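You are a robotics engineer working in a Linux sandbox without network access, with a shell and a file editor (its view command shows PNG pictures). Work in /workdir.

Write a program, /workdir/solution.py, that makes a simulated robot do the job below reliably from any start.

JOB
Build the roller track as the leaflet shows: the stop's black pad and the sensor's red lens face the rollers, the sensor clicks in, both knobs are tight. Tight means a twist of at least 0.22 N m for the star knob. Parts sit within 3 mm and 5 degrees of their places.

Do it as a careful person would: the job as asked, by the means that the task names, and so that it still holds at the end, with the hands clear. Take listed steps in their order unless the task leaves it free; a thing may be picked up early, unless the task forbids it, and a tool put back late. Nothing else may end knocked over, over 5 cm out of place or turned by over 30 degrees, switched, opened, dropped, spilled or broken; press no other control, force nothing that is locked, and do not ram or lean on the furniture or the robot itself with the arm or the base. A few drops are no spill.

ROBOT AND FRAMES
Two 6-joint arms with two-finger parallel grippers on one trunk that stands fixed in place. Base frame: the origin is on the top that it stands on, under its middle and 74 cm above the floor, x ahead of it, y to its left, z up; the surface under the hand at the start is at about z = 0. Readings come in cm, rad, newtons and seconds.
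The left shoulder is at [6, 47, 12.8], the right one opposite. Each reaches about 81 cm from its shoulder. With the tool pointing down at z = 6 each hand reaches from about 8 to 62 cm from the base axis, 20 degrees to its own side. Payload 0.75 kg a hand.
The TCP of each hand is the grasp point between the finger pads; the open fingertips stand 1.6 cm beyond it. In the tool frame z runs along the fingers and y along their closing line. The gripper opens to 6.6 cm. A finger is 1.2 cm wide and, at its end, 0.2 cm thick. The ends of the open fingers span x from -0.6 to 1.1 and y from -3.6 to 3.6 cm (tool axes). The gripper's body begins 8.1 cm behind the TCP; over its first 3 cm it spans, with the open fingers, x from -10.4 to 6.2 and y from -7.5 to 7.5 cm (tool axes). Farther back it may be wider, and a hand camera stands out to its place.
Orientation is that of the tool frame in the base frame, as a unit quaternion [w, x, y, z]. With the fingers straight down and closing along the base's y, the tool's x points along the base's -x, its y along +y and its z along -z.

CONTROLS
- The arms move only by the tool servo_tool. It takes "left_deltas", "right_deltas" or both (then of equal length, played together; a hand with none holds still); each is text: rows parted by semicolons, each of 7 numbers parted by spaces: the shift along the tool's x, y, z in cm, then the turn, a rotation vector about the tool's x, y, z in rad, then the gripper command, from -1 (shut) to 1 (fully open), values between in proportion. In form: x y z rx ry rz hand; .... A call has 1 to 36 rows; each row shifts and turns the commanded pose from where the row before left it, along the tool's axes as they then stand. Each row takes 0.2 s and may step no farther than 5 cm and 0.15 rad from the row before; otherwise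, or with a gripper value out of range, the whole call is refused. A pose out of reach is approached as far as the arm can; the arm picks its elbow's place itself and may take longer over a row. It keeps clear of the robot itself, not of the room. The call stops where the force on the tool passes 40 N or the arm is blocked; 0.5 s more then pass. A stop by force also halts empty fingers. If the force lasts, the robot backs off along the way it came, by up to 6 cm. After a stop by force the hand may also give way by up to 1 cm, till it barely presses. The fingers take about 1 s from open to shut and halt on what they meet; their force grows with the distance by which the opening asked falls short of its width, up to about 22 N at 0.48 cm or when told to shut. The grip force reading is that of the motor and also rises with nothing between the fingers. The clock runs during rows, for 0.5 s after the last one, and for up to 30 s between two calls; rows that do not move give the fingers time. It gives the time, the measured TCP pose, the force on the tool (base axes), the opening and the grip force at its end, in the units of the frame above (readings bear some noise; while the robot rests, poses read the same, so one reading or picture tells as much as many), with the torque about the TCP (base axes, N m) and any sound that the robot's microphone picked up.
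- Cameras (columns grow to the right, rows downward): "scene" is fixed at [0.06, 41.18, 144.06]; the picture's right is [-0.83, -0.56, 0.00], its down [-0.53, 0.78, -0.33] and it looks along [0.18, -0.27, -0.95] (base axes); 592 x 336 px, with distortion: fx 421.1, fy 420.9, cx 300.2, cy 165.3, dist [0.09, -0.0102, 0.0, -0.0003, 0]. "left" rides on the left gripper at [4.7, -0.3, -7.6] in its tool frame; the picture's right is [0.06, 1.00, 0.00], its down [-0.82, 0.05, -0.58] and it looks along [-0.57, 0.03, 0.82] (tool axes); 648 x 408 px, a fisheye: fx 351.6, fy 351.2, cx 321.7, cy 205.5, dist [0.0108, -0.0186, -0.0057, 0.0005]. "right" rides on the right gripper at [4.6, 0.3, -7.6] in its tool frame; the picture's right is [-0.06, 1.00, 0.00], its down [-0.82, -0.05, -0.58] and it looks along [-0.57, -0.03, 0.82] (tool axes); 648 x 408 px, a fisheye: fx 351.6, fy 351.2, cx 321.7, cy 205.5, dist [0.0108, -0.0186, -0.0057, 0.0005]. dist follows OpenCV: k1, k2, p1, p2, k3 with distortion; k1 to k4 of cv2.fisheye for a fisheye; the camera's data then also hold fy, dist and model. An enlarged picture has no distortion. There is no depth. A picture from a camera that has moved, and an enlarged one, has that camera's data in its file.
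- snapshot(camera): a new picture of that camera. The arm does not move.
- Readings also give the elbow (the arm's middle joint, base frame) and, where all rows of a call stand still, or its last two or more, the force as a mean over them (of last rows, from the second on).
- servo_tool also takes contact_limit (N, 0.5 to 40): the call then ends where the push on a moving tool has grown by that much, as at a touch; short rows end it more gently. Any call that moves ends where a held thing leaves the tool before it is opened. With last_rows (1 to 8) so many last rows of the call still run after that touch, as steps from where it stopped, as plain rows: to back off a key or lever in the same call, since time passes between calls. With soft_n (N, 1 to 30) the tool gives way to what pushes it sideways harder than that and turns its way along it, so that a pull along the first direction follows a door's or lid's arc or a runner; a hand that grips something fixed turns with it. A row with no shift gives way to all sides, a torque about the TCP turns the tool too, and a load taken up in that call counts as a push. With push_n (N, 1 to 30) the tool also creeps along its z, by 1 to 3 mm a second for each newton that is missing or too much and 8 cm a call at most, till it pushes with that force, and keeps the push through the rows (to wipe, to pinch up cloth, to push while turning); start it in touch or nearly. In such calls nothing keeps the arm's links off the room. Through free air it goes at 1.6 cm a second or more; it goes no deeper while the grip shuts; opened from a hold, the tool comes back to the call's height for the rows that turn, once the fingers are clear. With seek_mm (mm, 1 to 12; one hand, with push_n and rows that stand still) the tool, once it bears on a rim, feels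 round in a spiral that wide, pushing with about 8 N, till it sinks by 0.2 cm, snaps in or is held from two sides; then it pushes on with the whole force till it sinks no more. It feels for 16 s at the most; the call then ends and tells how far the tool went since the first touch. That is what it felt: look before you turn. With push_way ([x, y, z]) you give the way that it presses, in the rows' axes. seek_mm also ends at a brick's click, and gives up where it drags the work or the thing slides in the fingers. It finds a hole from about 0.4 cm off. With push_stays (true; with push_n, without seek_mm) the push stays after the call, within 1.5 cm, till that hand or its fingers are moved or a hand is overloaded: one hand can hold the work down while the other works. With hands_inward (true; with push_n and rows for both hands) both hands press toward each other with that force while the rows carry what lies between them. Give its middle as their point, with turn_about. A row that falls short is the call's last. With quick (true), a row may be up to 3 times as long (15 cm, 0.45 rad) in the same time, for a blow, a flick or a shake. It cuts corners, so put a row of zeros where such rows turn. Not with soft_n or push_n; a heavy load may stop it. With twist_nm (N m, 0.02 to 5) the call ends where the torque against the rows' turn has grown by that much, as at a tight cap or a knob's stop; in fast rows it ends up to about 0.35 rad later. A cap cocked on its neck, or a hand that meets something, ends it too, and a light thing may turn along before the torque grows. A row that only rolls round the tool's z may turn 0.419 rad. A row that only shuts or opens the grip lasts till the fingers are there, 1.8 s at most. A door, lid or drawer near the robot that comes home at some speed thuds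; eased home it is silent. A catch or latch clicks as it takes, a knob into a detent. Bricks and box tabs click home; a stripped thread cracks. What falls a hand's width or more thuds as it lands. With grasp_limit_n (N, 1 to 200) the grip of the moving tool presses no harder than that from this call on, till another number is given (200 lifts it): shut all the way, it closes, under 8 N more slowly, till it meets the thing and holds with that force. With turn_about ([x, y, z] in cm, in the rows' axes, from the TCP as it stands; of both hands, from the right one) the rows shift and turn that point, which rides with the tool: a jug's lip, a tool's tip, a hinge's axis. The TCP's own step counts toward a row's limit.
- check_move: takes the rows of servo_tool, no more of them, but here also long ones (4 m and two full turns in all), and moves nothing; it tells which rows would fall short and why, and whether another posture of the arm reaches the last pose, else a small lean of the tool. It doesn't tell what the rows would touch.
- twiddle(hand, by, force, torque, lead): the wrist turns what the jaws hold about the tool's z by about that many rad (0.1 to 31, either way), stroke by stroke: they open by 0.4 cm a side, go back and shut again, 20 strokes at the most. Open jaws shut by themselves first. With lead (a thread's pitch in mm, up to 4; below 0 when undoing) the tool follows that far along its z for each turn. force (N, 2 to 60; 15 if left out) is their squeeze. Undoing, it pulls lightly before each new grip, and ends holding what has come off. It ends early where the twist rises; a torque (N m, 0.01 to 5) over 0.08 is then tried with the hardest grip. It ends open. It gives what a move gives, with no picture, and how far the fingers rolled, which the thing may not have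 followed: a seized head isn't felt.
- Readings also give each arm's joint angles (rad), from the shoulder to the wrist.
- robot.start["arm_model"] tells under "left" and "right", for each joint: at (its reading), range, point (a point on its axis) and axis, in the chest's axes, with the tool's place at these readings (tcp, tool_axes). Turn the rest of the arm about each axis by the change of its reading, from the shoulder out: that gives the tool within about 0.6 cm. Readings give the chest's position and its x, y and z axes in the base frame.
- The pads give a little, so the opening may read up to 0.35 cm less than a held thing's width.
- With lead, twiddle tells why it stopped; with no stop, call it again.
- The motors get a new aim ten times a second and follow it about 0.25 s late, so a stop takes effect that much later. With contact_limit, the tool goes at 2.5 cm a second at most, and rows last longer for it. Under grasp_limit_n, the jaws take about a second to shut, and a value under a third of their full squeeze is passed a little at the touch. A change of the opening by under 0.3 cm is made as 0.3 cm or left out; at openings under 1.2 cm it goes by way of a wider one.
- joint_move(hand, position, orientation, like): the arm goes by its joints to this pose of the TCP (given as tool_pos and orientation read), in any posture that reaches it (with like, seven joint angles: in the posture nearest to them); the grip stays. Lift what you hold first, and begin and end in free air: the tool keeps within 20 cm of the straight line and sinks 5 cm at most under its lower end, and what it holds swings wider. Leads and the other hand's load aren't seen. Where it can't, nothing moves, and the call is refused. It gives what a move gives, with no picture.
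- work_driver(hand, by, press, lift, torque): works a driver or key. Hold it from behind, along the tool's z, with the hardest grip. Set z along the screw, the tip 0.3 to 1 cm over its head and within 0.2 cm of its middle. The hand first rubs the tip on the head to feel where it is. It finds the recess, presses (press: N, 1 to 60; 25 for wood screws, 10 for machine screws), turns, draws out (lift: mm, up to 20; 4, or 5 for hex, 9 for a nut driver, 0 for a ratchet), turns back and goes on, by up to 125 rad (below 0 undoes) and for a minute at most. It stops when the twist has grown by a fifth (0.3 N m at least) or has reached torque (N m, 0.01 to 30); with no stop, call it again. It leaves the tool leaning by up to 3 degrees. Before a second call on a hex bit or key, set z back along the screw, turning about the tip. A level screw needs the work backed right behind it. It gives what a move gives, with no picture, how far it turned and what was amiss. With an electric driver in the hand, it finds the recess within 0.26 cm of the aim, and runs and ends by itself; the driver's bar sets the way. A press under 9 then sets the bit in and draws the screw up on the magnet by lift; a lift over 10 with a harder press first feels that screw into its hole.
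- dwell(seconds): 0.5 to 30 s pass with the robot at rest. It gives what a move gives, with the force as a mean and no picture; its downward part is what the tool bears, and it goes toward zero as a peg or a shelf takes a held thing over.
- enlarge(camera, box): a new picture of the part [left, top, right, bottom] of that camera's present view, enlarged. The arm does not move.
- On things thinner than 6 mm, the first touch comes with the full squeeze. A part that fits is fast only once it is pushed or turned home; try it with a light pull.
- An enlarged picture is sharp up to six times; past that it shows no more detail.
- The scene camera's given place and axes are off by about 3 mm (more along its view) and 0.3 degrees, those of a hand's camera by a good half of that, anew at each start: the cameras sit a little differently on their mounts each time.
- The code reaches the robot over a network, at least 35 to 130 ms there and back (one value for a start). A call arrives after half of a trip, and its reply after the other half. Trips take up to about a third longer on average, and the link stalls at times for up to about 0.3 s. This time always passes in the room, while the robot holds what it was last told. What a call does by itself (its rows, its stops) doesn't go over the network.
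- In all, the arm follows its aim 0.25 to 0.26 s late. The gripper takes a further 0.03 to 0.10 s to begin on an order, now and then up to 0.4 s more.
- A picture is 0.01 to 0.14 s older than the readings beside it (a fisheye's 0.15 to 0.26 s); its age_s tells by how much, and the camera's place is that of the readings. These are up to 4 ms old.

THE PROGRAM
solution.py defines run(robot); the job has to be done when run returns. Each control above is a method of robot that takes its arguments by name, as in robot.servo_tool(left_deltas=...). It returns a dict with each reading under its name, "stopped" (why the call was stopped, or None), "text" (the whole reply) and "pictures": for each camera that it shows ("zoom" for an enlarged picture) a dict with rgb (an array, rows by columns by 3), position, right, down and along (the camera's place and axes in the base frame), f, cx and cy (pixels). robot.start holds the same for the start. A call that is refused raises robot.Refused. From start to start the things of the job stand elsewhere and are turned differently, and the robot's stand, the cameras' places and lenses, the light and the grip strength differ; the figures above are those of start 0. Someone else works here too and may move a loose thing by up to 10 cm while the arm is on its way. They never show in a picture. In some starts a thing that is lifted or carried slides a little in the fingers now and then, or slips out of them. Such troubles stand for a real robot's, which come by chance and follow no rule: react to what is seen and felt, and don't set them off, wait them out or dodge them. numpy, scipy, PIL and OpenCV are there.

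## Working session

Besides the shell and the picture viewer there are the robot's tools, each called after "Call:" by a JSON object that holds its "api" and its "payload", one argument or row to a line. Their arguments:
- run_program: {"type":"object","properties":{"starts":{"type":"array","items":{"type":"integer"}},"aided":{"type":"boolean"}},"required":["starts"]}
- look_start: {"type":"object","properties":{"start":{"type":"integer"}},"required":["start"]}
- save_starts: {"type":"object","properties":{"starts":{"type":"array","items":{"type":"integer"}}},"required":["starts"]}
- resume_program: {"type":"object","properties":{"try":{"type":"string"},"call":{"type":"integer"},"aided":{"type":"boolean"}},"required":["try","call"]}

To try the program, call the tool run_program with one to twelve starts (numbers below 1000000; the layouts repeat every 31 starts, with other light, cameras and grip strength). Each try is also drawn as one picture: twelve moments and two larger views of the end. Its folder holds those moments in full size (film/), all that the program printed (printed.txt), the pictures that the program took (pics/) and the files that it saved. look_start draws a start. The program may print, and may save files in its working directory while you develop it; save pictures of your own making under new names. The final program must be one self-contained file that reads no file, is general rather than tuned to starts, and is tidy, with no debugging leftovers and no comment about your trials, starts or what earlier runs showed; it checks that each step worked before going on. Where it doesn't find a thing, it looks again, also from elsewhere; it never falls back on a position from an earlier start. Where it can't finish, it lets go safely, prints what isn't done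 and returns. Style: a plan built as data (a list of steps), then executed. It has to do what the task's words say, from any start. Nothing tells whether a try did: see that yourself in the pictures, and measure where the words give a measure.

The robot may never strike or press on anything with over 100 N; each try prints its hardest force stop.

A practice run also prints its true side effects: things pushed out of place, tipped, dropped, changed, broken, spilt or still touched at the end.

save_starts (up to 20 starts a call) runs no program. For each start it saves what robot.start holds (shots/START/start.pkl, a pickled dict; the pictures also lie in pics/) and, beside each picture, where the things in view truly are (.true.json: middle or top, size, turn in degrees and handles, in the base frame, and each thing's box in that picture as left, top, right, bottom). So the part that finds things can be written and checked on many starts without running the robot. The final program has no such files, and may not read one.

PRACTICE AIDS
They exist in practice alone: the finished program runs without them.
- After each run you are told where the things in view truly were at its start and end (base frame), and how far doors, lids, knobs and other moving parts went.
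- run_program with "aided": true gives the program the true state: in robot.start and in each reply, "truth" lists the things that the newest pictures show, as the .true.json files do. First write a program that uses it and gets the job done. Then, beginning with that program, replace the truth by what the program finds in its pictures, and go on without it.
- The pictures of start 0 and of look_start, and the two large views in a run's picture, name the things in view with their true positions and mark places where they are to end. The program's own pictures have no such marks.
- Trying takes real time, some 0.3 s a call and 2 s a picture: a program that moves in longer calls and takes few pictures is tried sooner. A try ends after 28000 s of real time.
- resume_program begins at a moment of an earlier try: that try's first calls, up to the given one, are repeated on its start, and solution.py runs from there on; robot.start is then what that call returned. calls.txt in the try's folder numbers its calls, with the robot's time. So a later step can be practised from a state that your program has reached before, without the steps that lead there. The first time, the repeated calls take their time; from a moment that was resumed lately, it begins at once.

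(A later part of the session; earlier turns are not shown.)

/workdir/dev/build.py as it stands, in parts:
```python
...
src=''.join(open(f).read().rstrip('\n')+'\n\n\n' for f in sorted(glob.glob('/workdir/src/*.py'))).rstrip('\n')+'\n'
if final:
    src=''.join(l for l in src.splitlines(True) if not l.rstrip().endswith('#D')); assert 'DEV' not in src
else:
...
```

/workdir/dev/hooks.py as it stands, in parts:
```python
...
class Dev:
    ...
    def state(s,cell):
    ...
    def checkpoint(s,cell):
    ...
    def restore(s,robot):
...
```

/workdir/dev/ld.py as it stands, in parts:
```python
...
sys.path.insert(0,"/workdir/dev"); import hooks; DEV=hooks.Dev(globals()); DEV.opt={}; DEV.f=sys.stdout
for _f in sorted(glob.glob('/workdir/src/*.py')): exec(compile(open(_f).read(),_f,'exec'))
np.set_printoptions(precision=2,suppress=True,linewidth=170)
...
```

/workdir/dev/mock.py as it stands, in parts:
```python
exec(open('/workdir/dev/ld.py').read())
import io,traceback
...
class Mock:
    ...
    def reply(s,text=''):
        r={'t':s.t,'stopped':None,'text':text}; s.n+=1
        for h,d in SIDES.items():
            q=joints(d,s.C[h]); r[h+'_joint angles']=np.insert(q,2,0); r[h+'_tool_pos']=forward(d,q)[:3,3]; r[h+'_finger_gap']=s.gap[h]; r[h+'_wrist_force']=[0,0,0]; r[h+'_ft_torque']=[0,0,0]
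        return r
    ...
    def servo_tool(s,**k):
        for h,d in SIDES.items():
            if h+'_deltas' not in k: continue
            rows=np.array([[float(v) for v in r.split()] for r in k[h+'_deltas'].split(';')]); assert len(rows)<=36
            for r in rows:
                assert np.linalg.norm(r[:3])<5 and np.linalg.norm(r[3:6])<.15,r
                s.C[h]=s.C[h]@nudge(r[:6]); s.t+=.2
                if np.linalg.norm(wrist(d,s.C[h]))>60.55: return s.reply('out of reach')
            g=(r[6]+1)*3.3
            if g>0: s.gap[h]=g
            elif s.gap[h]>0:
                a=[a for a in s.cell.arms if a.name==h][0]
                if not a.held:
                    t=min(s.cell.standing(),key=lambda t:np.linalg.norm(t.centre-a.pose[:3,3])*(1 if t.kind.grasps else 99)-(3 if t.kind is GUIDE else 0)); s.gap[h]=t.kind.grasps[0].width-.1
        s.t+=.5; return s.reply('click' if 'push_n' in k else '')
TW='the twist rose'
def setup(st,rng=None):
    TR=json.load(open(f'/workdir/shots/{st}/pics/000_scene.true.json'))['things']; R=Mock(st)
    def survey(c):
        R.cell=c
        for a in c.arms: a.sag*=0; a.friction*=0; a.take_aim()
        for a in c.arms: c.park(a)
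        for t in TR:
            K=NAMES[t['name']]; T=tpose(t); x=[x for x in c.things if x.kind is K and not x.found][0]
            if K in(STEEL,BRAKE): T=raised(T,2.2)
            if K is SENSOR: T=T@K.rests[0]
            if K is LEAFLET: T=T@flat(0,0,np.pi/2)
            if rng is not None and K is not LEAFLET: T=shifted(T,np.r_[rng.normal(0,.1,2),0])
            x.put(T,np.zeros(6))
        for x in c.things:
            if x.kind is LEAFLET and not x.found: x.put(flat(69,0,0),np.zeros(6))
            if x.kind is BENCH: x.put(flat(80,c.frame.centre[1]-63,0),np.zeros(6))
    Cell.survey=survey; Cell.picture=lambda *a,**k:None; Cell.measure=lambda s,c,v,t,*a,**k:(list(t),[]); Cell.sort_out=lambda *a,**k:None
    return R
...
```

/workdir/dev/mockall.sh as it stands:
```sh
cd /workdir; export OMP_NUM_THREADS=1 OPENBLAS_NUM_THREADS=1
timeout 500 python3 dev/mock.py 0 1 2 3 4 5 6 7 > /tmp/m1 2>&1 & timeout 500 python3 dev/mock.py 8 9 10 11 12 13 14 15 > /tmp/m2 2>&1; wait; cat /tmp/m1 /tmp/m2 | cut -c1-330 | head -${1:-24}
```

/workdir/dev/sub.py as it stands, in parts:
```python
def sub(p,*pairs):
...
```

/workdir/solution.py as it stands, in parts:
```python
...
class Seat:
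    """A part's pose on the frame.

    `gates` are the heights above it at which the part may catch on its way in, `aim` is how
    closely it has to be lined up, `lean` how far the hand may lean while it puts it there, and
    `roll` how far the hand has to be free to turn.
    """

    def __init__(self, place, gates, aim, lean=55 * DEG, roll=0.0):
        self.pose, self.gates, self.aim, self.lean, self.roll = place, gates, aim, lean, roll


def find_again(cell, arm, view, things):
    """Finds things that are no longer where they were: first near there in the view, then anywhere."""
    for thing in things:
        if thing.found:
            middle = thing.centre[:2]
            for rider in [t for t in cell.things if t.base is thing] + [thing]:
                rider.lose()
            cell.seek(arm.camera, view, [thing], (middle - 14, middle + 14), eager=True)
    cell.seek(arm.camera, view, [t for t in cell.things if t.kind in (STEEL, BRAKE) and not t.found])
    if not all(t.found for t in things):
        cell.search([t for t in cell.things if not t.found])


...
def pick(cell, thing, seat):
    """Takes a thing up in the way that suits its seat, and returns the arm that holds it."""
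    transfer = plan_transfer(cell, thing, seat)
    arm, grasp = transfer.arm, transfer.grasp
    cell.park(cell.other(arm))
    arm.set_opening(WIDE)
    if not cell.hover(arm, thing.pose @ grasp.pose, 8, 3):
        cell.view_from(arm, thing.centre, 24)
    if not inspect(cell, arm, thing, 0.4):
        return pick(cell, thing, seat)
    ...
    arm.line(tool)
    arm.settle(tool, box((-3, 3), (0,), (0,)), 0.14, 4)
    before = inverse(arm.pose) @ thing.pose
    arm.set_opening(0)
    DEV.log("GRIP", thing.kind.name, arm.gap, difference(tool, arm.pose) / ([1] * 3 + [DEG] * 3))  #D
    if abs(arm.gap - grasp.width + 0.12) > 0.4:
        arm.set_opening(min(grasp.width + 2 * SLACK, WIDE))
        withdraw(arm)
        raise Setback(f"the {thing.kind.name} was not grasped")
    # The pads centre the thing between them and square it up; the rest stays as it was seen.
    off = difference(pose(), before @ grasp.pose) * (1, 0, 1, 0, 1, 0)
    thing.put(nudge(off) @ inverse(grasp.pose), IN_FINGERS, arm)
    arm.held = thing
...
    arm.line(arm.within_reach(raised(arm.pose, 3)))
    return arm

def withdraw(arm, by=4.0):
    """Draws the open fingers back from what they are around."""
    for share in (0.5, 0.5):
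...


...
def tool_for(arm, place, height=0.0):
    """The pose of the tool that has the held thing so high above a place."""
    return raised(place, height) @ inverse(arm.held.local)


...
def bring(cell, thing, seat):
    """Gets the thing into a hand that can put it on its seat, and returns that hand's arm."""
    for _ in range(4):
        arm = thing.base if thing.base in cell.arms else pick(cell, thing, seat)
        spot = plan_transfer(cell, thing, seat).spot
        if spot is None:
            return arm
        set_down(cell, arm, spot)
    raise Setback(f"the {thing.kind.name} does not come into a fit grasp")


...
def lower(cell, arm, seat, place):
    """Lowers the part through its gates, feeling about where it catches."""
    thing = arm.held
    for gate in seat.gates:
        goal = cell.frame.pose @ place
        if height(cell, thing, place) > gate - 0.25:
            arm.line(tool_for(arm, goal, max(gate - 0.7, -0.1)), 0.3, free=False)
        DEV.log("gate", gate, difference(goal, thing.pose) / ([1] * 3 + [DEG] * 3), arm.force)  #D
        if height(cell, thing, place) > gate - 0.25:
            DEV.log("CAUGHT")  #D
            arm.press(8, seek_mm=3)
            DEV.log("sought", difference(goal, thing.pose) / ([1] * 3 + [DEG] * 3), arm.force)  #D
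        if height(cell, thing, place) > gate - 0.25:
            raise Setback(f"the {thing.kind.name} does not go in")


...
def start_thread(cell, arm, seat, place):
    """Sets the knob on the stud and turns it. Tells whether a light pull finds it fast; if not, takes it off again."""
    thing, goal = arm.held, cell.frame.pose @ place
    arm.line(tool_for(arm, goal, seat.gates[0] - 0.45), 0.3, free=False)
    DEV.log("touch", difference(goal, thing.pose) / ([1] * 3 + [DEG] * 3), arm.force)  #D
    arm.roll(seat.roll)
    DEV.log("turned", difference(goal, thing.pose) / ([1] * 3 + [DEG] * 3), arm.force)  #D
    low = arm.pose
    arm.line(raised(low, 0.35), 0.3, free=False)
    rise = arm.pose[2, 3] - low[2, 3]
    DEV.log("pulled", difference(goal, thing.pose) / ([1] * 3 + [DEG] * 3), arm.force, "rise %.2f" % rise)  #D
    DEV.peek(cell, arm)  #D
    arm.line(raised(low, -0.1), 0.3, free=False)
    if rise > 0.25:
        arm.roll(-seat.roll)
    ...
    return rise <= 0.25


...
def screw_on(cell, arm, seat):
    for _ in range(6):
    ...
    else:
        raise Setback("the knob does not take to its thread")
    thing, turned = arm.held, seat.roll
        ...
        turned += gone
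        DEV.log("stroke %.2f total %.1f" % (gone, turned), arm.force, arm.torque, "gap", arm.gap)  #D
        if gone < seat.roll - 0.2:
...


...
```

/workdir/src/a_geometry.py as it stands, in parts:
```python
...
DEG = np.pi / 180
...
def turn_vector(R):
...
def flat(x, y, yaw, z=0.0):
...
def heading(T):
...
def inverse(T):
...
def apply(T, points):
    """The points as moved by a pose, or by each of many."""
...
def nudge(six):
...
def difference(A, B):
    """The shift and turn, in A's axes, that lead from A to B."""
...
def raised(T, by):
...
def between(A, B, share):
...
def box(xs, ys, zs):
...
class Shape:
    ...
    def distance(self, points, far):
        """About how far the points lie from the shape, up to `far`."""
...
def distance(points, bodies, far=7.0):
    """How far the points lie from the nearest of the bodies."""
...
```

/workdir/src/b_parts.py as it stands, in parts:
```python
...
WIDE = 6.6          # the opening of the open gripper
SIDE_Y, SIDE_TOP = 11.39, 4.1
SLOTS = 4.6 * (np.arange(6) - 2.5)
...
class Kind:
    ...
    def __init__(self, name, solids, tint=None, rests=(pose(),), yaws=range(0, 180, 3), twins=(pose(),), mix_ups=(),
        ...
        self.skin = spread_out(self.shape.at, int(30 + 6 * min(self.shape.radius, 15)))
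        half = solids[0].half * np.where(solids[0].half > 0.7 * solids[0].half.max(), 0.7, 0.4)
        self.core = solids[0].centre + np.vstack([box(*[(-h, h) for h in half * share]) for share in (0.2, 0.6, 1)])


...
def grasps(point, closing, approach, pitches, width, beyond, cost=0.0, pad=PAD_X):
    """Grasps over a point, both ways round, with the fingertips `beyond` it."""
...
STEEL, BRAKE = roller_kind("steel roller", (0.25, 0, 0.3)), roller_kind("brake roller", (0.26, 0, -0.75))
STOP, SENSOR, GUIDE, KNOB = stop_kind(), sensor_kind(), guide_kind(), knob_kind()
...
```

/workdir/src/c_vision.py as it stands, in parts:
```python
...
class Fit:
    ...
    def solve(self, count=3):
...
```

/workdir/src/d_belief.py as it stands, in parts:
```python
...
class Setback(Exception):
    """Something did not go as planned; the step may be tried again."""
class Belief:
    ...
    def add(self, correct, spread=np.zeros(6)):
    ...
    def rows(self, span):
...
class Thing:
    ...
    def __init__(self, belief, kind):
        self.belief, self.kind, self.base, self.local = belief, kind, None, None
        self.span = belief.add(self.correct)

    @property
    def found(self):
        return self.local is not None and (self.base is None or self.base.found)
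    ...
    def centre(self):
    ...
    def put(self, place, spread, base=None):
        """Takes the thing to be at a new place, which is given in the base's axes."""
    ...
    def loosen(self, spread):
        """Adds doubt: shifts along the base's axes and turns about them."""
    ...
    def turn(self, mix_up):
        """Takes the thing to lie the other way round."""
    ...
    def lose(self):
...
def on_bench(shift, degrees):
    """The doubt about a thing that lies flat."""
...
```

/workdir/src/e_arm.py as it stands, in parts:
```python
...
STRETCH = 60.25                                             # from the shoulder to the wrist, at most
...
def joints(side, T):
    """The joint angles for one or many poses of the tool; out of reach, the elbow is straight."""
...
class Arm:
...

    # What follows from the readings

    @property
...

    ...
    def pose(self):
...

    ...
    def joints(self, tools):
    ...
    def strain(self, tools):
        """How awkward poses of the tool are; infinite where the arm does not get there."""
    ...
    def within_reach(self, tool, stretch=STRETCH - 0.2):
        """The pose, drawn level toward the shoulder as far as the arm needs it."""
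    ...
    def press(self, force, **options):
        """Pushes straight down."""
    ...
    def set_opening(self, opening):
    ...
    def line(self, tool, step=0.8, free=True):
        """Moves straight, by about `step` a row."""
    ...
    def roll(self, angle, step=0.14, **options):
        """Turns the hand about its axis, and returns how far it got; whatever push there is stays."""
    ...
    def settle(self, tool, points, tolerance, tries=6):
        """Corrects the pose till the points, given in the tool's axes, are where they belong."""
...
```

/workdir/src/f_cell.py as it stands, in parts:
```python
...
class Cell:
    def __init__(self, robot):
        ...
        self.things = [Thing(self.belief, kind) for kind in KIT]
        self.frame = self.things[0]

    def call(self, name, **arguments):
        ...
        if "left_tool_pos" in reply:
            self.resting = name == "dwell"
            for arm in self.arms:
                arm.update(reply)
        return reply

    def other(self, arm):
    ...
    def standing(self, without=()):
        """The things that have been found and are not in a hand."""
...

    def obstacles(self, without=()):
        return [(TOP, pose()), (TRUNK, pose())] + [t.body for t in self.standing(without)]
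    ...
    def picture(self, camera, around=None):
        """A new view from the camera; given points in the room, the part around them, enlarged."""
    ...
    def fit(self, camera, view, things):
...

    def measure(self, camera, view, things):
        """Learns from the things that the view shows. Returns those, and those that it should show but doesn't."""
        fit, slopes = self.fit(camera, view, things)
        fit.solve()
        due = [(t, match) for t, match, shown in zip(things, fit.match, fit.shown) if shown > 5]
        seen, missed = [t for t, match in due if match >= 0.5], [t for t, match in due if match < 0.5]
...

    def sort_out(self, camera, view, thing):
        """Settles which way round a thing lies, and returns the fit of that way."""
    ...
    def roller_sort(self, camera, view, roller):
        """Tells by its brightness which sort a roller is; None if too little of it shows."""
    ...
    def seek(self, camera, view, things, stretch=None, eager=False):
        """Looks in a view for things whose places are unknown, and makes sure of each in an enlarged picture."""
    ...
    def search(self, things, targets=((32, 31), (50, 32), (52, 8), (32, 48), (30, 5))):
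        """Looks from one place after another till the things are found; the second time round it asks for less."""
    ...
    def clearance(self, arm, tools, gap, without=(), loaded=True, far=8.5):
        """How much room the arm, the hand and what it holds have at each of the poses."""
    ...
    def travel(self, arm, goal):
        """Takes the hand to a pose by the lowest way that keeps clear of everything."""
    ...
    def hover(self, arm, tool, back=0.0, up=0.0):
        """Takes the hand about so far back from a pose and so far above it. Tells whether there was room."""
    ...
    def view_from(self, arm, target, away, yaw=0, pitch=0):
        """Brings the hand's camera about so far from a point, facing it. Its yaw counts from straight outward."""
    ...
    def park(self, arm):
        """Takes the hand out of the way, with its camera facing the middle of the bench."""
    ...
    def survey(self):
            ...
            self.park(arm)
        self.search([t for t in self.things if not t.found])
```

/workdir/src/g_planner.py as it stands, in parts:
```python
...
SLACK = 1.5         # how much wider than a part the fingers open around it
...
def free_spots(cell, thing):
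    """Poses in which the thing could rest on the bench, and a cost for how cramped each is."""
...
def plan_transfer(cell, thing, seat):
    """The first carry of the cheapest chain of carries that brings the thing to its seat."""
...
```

```bash
cd /workdir && cat > src/h_skills.py <<'E'
# --------------------------------------------------------------------------------------
# Taking parts up and setting them down
# --------------------------------------------------------------------------------------

IN_FINGERS = np.r_[0.2, 0.04, 0.2, 1 * DEG, 2 * DEG, 0.7 * DEG]      # the doubt about a part just grasped
SLIDING = np.array([1, 0, 1, 0, 1, 0])                               # the ways in which the pads leave it free


def find_again(cell, camera, view, things):
    """Finds things that are no longer where they were: first near there in the view, then anywhere."""
    for thing in [t for t in things if t.found]:
        middle = thing.centre[:2]
        for rider in [t for t in cell.things if t.base is thing and thing is not cell.frame] + [thing]:
            rider.lose()
        cell.seek(camera, view, [thing], (middle - 14, middle + 14))
    cell.seek(camera, view, [t for t in cell.missing() if t.kind in (STEEL, BRAKE)])
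    raise Setback(f"the {things[0].kind.name} is not where it was")


def inspect(cell, arm, thing, shift):
    """Looks at a thing and its neighbours with the hand's camera. Tells whether it lies about as believed."""
    outline = cell.outline([thing])
    group = [t for t in cell.standing() if t.kind.tint and (t.base is None or t is thing)
             and (t is thing or distance(outline, [t.body]).min() < 6)]
    for member in [t for t in group if t.base is None and t is not cell.frame]:
        member.loosen(on_bench(shift, shift * 40 / member.kind.shape.radius))
    view, before = cell.picture(arm.camera), thing.pose
    if thing.kind.mix_ups and shift > 0.3:
        cell.sort_out(arm.camera, view, thing)
    seen, missed = cell.measure(arm.camera, view, group)
    if thing.kind in (STEEL, BRAKE) and cell.roller_sort(arm.camera, view, thing) not in (None, thing.kind):
        missed.append(thing)
    if missed or thing not in seen:
        find_again(cell, arm.camera, view, missed or [thing])
    return np.linalg.norm(difference(before, thing.pose)[3:]) < 8 * DEG


def pick(cell, thing, seat):
    """Takes a thing up in the way that suits its seat, and returns the arm that holds it."""
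    for _ in range(3):
        transfer = plan_transfer(cell, thing, seat)
        arm, grasp = transfer.arm, transfer.grasp
        cell.park(cell.other(arm))
        arm.set_opening(WIDE)
        if not cell.hover(arm, thing.pose @ grasp.pose, 8, 3):
            cell.view_from(arm, thing.centre, 24)
        if inspect(cell, arm, thing, 0.4):
            break
    arm.set_opening(grasp.width + SLACK)
    cell.travel(arm, arm.within_reach(thing.pose @ grasp.pose @ pose((0, 0, -2.8)), STRETCH - 0.01))
    inspect(cell, arm, thing, 0.1)
    tool = thing.pose @ grasp.pose
    arm.settle(arm.within_reach(tool @ pose((0, 0, -2.8)), STRETCH), box((-3, 3), (0,), (0,)), 0.3, 2)
    arm.line(tool)
    arm.settle(tool, box((-3, 3), (0,), (0,)), 0.14, 4)
    inspect(cell, arm, thing, 0.05)
    before = inverse(arm.pose) @ thing.pose
    arm.set_opening(0)
    DEV.log("GRIP", thing.kind.name, arm.gap, difference(tool, arm.pose) / ([1] * 3 + [DEG] * 3))  #D
    if abs(arm.gap - grasp.width + 0.08) > 0.35:
        arm.set_opening(grasp.width + SLACK)
        raise Setback(f"the {thing.kind.name} was not grasped")
    # The pads centre the thing between them and square it up; the rest stays as it was seen.
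    arm.hold(thing, nudge(difference(pose(), before @ grasp.pose) * SLIDING) @ inverse(grasp.pose), IN_FINGERS)
    arm.line(arm.within_reach(raised(arm.pose, 1.5), STRETCH + 0.15), 0.5)
    arm.line(arm.within_reach(raised(arm.pose, 3)))
    return arm


def withdraw(arm, by=4.0):
    """Draws the open fingers back from what they are around."""
    for share in (0.5, 0.5):
        arm.line(arm.within_reach(arm.pose @ pose((0, 0, -by * share)), STRETCH + 0.15))


def release(arm, place, spread, base=None):
    thing, arm.held = arm.held, None
    arm.set_opening(min(arm.gap + SLACK, WIDE))
    thing.put(place, spread, base)
    withdraw(arm)
    arm.set_opening(WIDE)


def tool_for(arm, place, height=0.0):
    """The pose of the tool that has the held thing so high above a place."""
    return raised(place, height) @ inverse(arm.held.local)


def sight_load(cell, arm, cameras):
    """Measures how the thing sits in the fingers, and where the frame is beside it. Tells how far the thing has slid."""
    thing, before, frame_shows = arm.held, arm.held.local, []
    thing.loosen(IN_FINGERS * SLIDING)
    for camera in cameras:
        view = cell.picture(camera, None if camera is arm.camera else cell.outline([thing]))
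        seen, missed = cell.measure(camera, view, [thing, cell.frame])
        if camera is arm.camera and thing not in seen:
            if not cell.refit(camera, view, thing, 4 * IN_FINGERS * SLIDING):
                raise Setback(f"the {thing.kind.name} is not seen in the fingers")
        frame_shows += [cell.frame in seen] if cell.frame in seen + missed else []
    DEV.log("inhand", thing.local[:3, 3], turn_vector(thing.local) / DEG, "sd", np.sqrt(np.diag(cell.belief.covariance)[thing.span]) / ([1] * 3 + [DEG] * 3))  #D
    if frame_shows and not any(frame_shows):
        view = cell.picture(arm.camera)
        if not cell.refit(arm.camera, view, cell.frame, on_bench(0.8, 3)):
            find_again(cell, arm.camera, view, [cell.frame])
    return np.abs(apply(before, thing.kind.skin) - apply(thing.local, thing.kind.skin)).max()


def set_down(cell, arm, spot):
    cell.hover(arm, tool_for(arm, spot), up=3)
    sight_load(cell, arm, [arm.camera, cell.scene])
    arm.line(arm.within_reach(tool_for(arm, spot, 1), STRETCH))
    arm.settle(tool_for(arm, spot, 1), apply(arm.held.local, arm.held.kind.skin[:8]), 0.2, 3)
    arm.line(tool_for(arm, spot, -0.2), 0.4, free=False)
    release(arm, spot, on_bench(0.3, 4))


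def bring(cell, thing, seat):
    """Gets the thing into a hand that can put it on its seat, and returns that hand's arm."""
    for _ in range(6):
        arm = thing.base if thing.base in cell.arms else pick(cell, thing, seat)
        spot = plan_transfer(cell, thing, seat).spot
        if spot is None:
            return arm
        set_down(cell, arm, spot)
    raise Setback(f"the {thing.kind.name} does not come into a fit grasp")


# --------------------------------------------------------------------------------------
# Fitting parts to the frame
# --------------------------------------------------------------------------------------

ON_SEAT = np.r_[0.15, 0.15, 0.3, 1.5 * DEG, 1.5 * DEG, 0.7 * DEG]    # the doubt about a part just let go
LEAD = 0.125 / (2 * np.pi)      # how far a knob goes down for each rad
THREAD = 33.0                   # how far it turns from the top of its stud to the rail
STROKE = 240 * DEG
TIGHT = 0.42                    # the twist read at the wrist, in N m, with a margin for its friction


class Seat:
    """A part's pose on the frame.

    `gates` are the heights above it at which the part may catch on its way in, `aim` is how
    closely it has to be lined up, `lean` how far the hand may lean while it puts it there, and
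    `roll` how far the hand has to be free to turn.
    """

    def __init__(self, place, gates, aim, lean=55 * DEG, roll=-1.0):
        self.pose, self.gates, self.aim, self.lean, self.roll = place, gates, aim, lean, roll


def handiest(arm, tools, seat):
    """Which of the poses of the tool suits the arm best at this seat."""
    return (arm.strain(tools) + 100 * (arm.side * arm.joints(tools)[:, 5] < seat.roll - 2.35)).argmin()


def line_up(cell, thing, seat):
    """Holds the part just over its seat. Returns the arm, and the seat's pose turned as the part will lie."""
    top, places = seat.gates[0], np.array([seat.pose @ twin for twin in thing.kind.twins])
    for _ in range(4):
        arm = bring(cell, thing, seat)
        DEV.checkpoint(cell)  #D
        place = places[handiest(arm, tool_for(arm, cell.frame.pose @ places, top + 0.6), seat)]
        goal = cell.frame.pose @ place
        if not cell.hover(arm, tool_for(arm, goal, top + 0.5), up=1.5):
            raise Setback(f"there is no room for the {thing.kind.name} over its place")
        cell.frame.loosen(on_bench(0.08, 0.25))
        slid = sight_load(cell, arm, [arm.camera, cell.scene, cell.other(arm).camera])
        if slid < 0.8 and np.linalg.norm(difference(goal, cell.frame.pose @ place)[:3]) < 0.8:
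            break
    tool = tool_for(arm, cell.frame.pose @ place, top + 0.5)
    arm.line(tool)
    arm.settle(tool, apply(thing.local, thing.kind.skin[:8]), seat.aim)
    return arm, place


def lower(cell, arm, seat, place):
    """Lowers the part through its gates, feeling about where it catches."""
    thing, goal = arm.held, cell.frame.pose @ place

    def above(gate):
        return thing.centre[2] - apply(goal, thing.kind.shape.centre)[2] > gate - 0.25

    for gate in seat.gates:
        if above(gate):
            arm.line(tool_for(arm, goal, max(gate - 0.7, -0.1)), 0.3, free=False)
        DEV.log("gate", gate, difference(goal, thing.pose) / ([1] * 3 + [DEG] * 3), arm.force)  #D
        if above(gate):
            DEV.log("CAUGHT")  #D
            arm.press(8, seek_mm=3)
            DEV.log("sought", difference(goal, thing.pose) / ([1] * 3 + [DEG] * 3), arm.force)  #D
        if above(gate):
            raise Setback(f"the {thing.kind.name} does not go in")


def is_fast(arm):
    """Tries with a light pull whether what the hand holds is fast."""
    low = arm.pose
    arm.line(raised(low, 0.4), 0.3, free=False)
    rise, pull = arm.pose[2, 3] - low[2, 3], -arm.force[2]
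    DEV.log("pulled", arm.force, "rise %.2f" % rise)  #D
    arm.line(raised(low, -0.1), 0.3, free=False)
    return rise < 0.12 or rise < 0.25 and pull > 8


def lay_in(cell, thing, seat):
    arm, place = line_up(cell, thing, seat)
    lower(cell, arm, seat, place)
    if arm.aim_known:
        arm.line(tool_for(arm, cell.frame.pose @ place, -0.2), 0.3, free=False)
    DEV.log("down", difference(cell.frame.pose @ place, thing.pose) / ([1] * 3 + [DEG] * 3), arm.force)  #D
    release(arm, place, ON_SEAT, cell.frame)
    return arm


def click_in(cell, thing, seat):
    arm, place = line_up(cell, thing, seat)
    cell.sounds = ""
    lower(cell, arm, seat, place)
    for force in (15, 22, 30, None):
        if "snap" in cell.sounds or "click" in cell.sounds:
            break
        if not force:
            raise Setback(f"the {thing.kind.name} does not click in")
        arm.press(force)
        DEV.log("pressed", force, difference(cell.frame.pose @ place, thing.pose) / ([1] * 3 + [DEG] * 3), arm.force)  #D
    arm.line(raised(arm.pose, 0.05), free=False)
    release(arm, place, ON_SEAT, cell.frame)
    return arm


def start_thread(cell, knob, seat):
    """Sets the knob on its stud and turns it, till a light pull finds it fast. Returns the arm."""
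    for _ in range(5):
        arm, place = line_up(cell, knob, seat)
        arm.line(tool_for(arm, cell.frame.pose @ place, seat.gates[0] - 0.4), 0.3, free=False)
        DEV.log("touch", difference(cell.frame.pose @ place, knob.pose) / ([1] * 3 + [DEG] * 3), arm.force)  #D
        arm.roll(STROKE)
        DEV.log("turned", difference(cell.frame.pose @ place, knob.pose) / ([1] * 3 + [DEG] * 3), arm.force)  #D
        if is_fast(arm):
            knob.turned, knob.arm = STROKE, arm
            leave_on_stud(cell, arm, knob, seat)
            return arm
        arm.roll(-STROKE)
        arm.line(raised(arm.pose, 1.5), 0.3, free=False)
    raise Setback("the knob does not take to its thread")


def leave_on_stud(cell, arm, knob, seat):
    """Opens the fingers around a knob that is on its thread."""
    yaw, height = heading(inverse(cell.frame.pose) @ arm.pose), max(THREAD - knob.turned, 0) * LEAD
    knob.put(seat.pose @ flat(0, 0, yaw, height), np.r_[0.03, 0.03, 0.05, 0, 0, 4 * DEG], cell.frame)
    arm.held = None
    arm.set_opening(5.2)


def stroke(cell, arm, knob, seat):
    """Grips the knob square and on its axis, and turns it. Tells whether it came tight."""
    tools = np.array([knob.pose @ flat(0, 0, k * np.pi / 3) @ KNOB.grasps[0].pose for k in range(6)])
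    best = handiest(arm, tools, seat)
    if np.linalg.norm((tools[best] - arm.pose)[:3, 3]) > 1:
        arm.set_opening(5.2)
        cell.hover(arm, tools[best], 2.5)
        arm.line(tools[best])
    arm.roll(arm.side * (arm.q - arm.joints(tools[best]))[5], 0.35)
    cell.frame.loosen(on_bench(0.15, 0.3))
    cell.measure(arm.camera, cell.picture(arm.camera), [knob, cell.frame])
    arm.settle(knob.pose @ flat(0, 0, best * np.pi / 3) @ KNOB.grasps[0].pose, box((-1.5, 1.5), (0,), (0,)), 0.1, 3)
    arm.set_opening(0)
    gone, tight = arm.roll(STROKE, 0.3 if knob.turned + STROKE < THREAD - 3 else 0.12, twist_nm=0.15), False
    DEV.log("stroke %.2f total %.1f" % (gone, knob.turned + gone), arm.force, arm.torque, "gap", arm.gap)  #D
    for _ in range(10 if gone < STROKE - 0.1 else 0):
        gone += arm.roll(0.06, 0.02)
        tight = arm.torque @ arm.pose[:3, 2] > TIGHT
        DEV.log("twist %.2f" % (arm.torque @ arm.pose[:3, 2]))  #D
        if tight:
            break
    knob.turned += gone
    leave_on_stud(cell, arm, knob, seat)
    return tight


def screw_on(cell, knob, seat):
    arm = knob.arm if knob.turned else start_thread(cell, knob, seat)
    tight_at = None
    for _ in range(14):
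        if stroke(cell, arm, knob, seat):
            if knob.turned > THREAD - 4 or tight_at and knob.turned < tight_at + 0.3:
                withdraw(arm)
                arm.set_opening(WIDE)
                return arm
            tight_at = knob.turned
    raise Setback("the knob does not come tight")


def is_seated(cell, thing, seat):
    """Whether the thing, as last seen, lies on the seat."""
    if thing.base is not cell.frame:
        return False
    skin = thing.kind.skin if thing.kind not in (STEEL, BRAKE, KNOB) else thing.kind.axis
    off = [np.abs(apply(thing.local, skin) - apply(seat.pose @ twin, skin)).max(axis=0) for twin in thing.kind.twins]
    DEV.log("SEATED?", thing.kind.name, min(off, key=max), thing.local[:3, 3])  #D
    return (np.array(off) < (0.35, 0.35, 0.5)).all(axis=1).any()


def check_seated(cell, arm, thing, seat):
    """Looks at a part that has just been let go; if it seems amiss, from the other cameras too."""
    cell.frame.loosen(on_bench(0.1, 0.3))
    cell.hover(arm, arm.pose, up=5)
    shown = False
    for camera in (arm.camera, cell.scene, cell.other(arm).camera):
        view = cell.picture(camera, None if camera is arm.camera else cell.outline([thing]))
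        shown |= thing in cell.measure(camera, view, [thing, cell.frame])[0]
        if shown and is_seated(cell, thing, seat):
            return
    if not shown and not cell.refit(arm.camera, cell.picture(arm.camera), thing, 4 * ON_SEAT):
        thing.lose()
    raise Setback(f"the {thing.kind.name} does not lie in its place")
E
cat > src/z_plan.py <<'E'
# --------------------------------------------------------------------------------------
# The plan, in the leaflet's order
# --------------------------------------------------------------------------------------

Step = collections.namedtuple("Step", "name kind skill seat")

PLAN = [
    *[Step(f"{kind.name} in slot {k + 1}", kind, lay_in, Seat(pose((SLOTS[k], 0, 3.4)), [1.05], 0.15))
      for k, kind in enumerate([STEEL] * 4 + [BRAKE] * 2)],
    Step("end stop in its slot", STOP, lay_in, Seat(pose((16.3, 0, 1.45)), [2.65, 1.15], 0.09)),
    Step("sensor clicked in", SENSOR, click_in, Seat(pose((13.7, 14.1, 2.2)), [1.2], 0.09)),
    *[Step(f"guide rail {k + 1} on its pins", GUIDE, lay_in, Seat(pose((0, y, SIDE_TOP)), [2.32, 1.21], 0.08))
      for k, y in enumerate((SIDE_Y, -SIDE_Y))],
    *[Step(f"star knob {k + 1} tight", KNOB, screw_on, Seat(pose((0, y, 5.67)), [0.75], 0.06, lean=8 * DEG, roll=STROKE))
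      for k, y in enumerate((SIDE_Y, -SIDE_Y))],
]
TRIES = 8


def part_for(cell, step):
    """The part to use in a step: the one that it began with, else the nearest free one."""
    parts = [t for t in cell.things if t.kind is step.kind and t.step in (None, step.name)]
    if not any(t.found for t in parts):
        raise Setback(f"no {step.kind.name} is to be seen")
    seat = (cell.frame.pose @ step.seat.pose)[:3, 3]
    part = min([t for t in parts if t.found], key=lambda t: (t.step is None, np.linalg.norm(t.centre - seat)))
    part.step = step.name
    return part


def recover(cell):
    """Gets the hands into free air after a setback, and notes what has fallen."""
    for arm in cell.arms:
        if arm.held and arm.gap < 0.5:
            cell.fallen.append((arm.held, arm.held.centre))
            arm.held.lose()
            arm.held = None
        if not arm.held and not arm.opening:
            arm.set_opening(min(arm.gap + SLACK, WIDE))
        for _ in range(4):
            if cell.clearance(arm, [arm.pose], arm.gap)[0] < 1:
                way = raised(arm.pose, 2) if arm.held else arm.pose @ pose((0, 0, -2))
                arm.line(arm.within_reach(way, STRETCH + 0.15), 0.5, free=False)


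def attempt(cell, name, action):
    """Tries an action again and again, recovering in between. Tells whether it got done."""
    for count in range(TRIES):
        DEV.log("==== STEP", name, count)  #D
        DEV.checkpoint(cell)  #D
        try:
            if count:
                recover(cell)
            action()
            return True
        except Setback as setback:
            print(f"{name}: {setback}")
            DEV.log("SETBACK", setback)  #D
    return False


def carry_out(cell, step):
    cell.look_for_missing()
    part = part_for(cell, step)
    check_seated(cell, step.skill(cell, part, step.seat), part, step.seat)


def finish(cell):
    """Sets down whatever is still held, and takes the hands clear."""
    for arm in cell.arms:
        if arm.held:
            set_down(cell, arm, spot_for(cell, arm))
    for arm in cell.arms:
        cell.park(arm)


def run(robot):
    cell, steps = Cell(robot), list(PLAN)  #F
    cell, steps = DEV.restore(robot) or Cell(robot), [PLAN[k] for k in DEV.opt.get("steps", range(12))]  #D
    if "resume" in DEV.opt or attempt(cell, "survey", cell.survey):  #D
    if attempt(cell, "survey", cell.survey):  #F
        DEV.state(cell)  #D
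        if DEV.opt.get("recover"): recover(cell)  #D
        while steps and attempt(cell, steps[0].name, functools.partial(carry_out, cell, steps[0])):
            steps.pop(0)
    if not attempt(cell, "hands clear", functools.partial(finish, cell)):
        print("Not done: hands clear")
    print("Not done: " + ", ".join(step.name for step in steps) if steps else "The roller track is built.")
    DEV.state(cell)  #D
E
python3 - <<'E'
exec(open('dev/sub.py').read())
sub('dev/build.py',"if not l.rstrip().endswith('#D')); assert","if not l.rstrip().endswith('#D')).replace('  #F\\n','\\n'); assert",
"else:\n","else:\n    src=''.join(l for l in src.splitlines(True) if not l.rstrip().endswith('#F'))\n")
sub('dev/ld.py',"exec(compile(open(_f).read(),_f,'exec'))","exec(compile(''.join('\\n' if l.rstrip().endswith('#F') else l for l in open(_f)),_f,'exec'))")
sub('src/d_belief.py','''        self.span = belief.add(self.correct)
''','''        self.span = belief.add(self.correct)
        self.step = None                        # the step of the plan that uses it
        self.turned, self.arm = 0.0, None       # how far a knob is screwed on, and by which arm
''')
sub('src/b_parts.py','''        half = solids[0].half * np''','''        self.axis = self.shape.centre + np.outer((-1, 1), self.shape.half * ((0, 0, 1) if name == "star knob" else (0, 1, 0)))
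        half = solids[0].half * np''')
sub('src/e_arm.py','''    # What follows from the readings
''','''    def hold(self, thing, place, spread):
        thing.put(place, spread, self)
        self.held = thing

    # What follows from the readings
''')
sub('src/f_cell.py','''        self.frame = self.things[0]
''','''        self.frame, self.fallen, self.sounds = self.things[0], [], ""
''','''            self.resting = name == "dwell"
''','''            self.resting = name == "dwell"
            self.sounds += "".join(line for line in reply["text"].splitlines() if line.startswith("heard"))
''','''    def obstacles(self''','''    def missing(self):
        return [t for t in self.things if t.local is None]

    def obstacles(self''','''    def sort_out(self''','''    def refit(self, camera, view, thing, spread):
        """Looks for a thing farther around where it was. Tells whether it showed."""
        thing.loosen(spread)
        return bool(self.measure(camera, view, [thing], guesses=8)[0])

    def sort_out(self''','def measure(self, camera, view, things):','def measure(self, camera, view, things, guesses=3):','''        fit.solve()
        due''','''        fit.solve(guesses)
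        due''','''        self.search([t for t in self.things if not t.found])
''','''        self.search(self.missing())

    def look_for_missing(self):
        """Looks for the parts that have got lost, first where they fell."""
        while self.fallen:
            thing, place = self.fallen.pop()
            for arm in sorted(self.arms, key=lambda a: np.linalg.norm(a.pose[:3, 3] - place)):
                if not thing.found:
                    self.park(self.other(arm))
                    arm.set_opening(WIDE)
                    self.view_from(arm, place * (1, 1, 0), 32, pitch=-10)
                    self.seek(arm.camera, self.picture(arm.camera), [thing], (place[:2] - 20, place[:2] + 20))
        if any(t.kind.tint for t in self.missing()):
            self.search([t for t in self.missing() if t.kind.tint])
''','''            for arm in self.arms:
                self.park(self.other(arm))
                self.view_from(arm, np''','''            for arm in self.arms:
                self.park(self.other(arm))
                self.view_from(arm, np''')
open('src/g_planner.py','a').write('''

def spot_for(cell, arm):
    """A place on the bench where the arm can set down what it holds."""
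    spots, cramped = free_spots(cell, arm.held)
    tools = spots @ inverse(arm.held.local)
    costs = arm.strain(tools) + cramped
    for k in np.argsort(costs)[:min(np.isfinite(costs).sum(), 300)]:
        if cell.clearance(arm, [tools[k]], arm.gap + SLACK, loaded=False)[0] > 0.08:
            return spots[k]
    raise Setback(f"there is no place to set down the {arm.held.kind.name}")
''')
sub('dev/mock.py',"r[h+'_ft_torque']=[0,0,0]","r[h+'_ft_torque']=[0,0,-1]","""        s.t+=.5; return s.reply('click' if 'push_n' in k else '')""","""        s.t+=.5; r=s.reply('heard: snap' if 'push_n' in k else '')
        return r""","""            for r in rows:
                assert np.linalg.norm(r[:3])<5 and np.linalg.norm(r[3:6])<.15,r""","""            if 'twist_nm' in k and len(rows)>30: rows=rows[:-6]
            for r in rows:
                assert np.linalg.norm(r[:3])<5 and (np.linalg.norm(r[3:6])<.15 or np.abs(r[:5]).max()<1e-4 and abs(r[5])<.419),r""",
"Cell.sort_out=lambda *a,**k:None","Cell.sort_out=lambda *a,**k:None; Cell.roller_sort=lambda *a:None; globals()['is_fast']=lambda a:True; globals()['print']=lambda *a,**k:None if len(a)==1 else __builtins__.print(*a,**k)")
E
bash dev/mockall.sh
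```

```text
Traceback (most recent call last):
  File "/workdir/src/e_arm.py", line 143, in servo
    reply = self.call("servo_tool", **{self.name + "_deltas": text(rows)}, **options)
  File "/workdir/src/f_cell.py", line 22, in call
    reply = getattr(self.robot, name)(**arguments)
  File "/workdir/dev/mock.py", line 23, in servo_tool
    assert np.linalg.norm(r[:3])<5 and (np.linalg.norm(r[3:6])<.15 or np.abs(r[:5]).max()<1e-4 and abs(r[5])<.419),r
           ^^^^^^^^^^^^^^^^^^^^^^^^^^^^^^^^^^^^^^^^^^^^^^^^^^^^^^^^^^^^^^^^^^^^^^^^^^^^^^^^^^^^^^^^^^^^^^^^^^^^^^^
AssertionError: [ 0.   0.   0.  -0.  -0.  -0.7 -1. ]
Traceback (most recent call last):
  File "/workdir/src/e_arm.py", line 143, in servo
    reply = self.call("servo_tool", **{self.name + "_deltas": text(rows)}, **options)
  File "/workdir/src/f_cell.py", line 22, in call
    reply = getattr(self.robot, name)(**arguments)
  File "/workdir/dev/mock.py", line 23, in servo_tool
    assert np.linalg.norm(r[:3])<5 and (np.linalg.norm(r[3:6])<.15 or np.abs(r[:5]).max()<1e-4 and abs(r[5])<.419),r
           ^^^^^^^^^^^^^^^^^^^^^^^^^^^^^^^^^^^^^^^^^^^^^^^^^^^^^^^^^^^^^^^^^^^^^^^^^^^^^^^^^^^^^^^^^^^^^^^^^^^^^^^
AssertionError: [ 0.   0.   0.  -0.  -0.  -0.7 -1. ]
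Traceback (most recent call last):
  File "/workdir/src/e_arm.py", line 143, in servo
    reply = self.call("servo_tool", **{self.name + "_deltas": text(rows)}, **options)
  File "/workdir/src/f_cell.py", line 22, in call
    reply = getattr(self.robot, name)(**arguments)
  File "/workdir/dev/mock.py", line 23, in servo_tool
```

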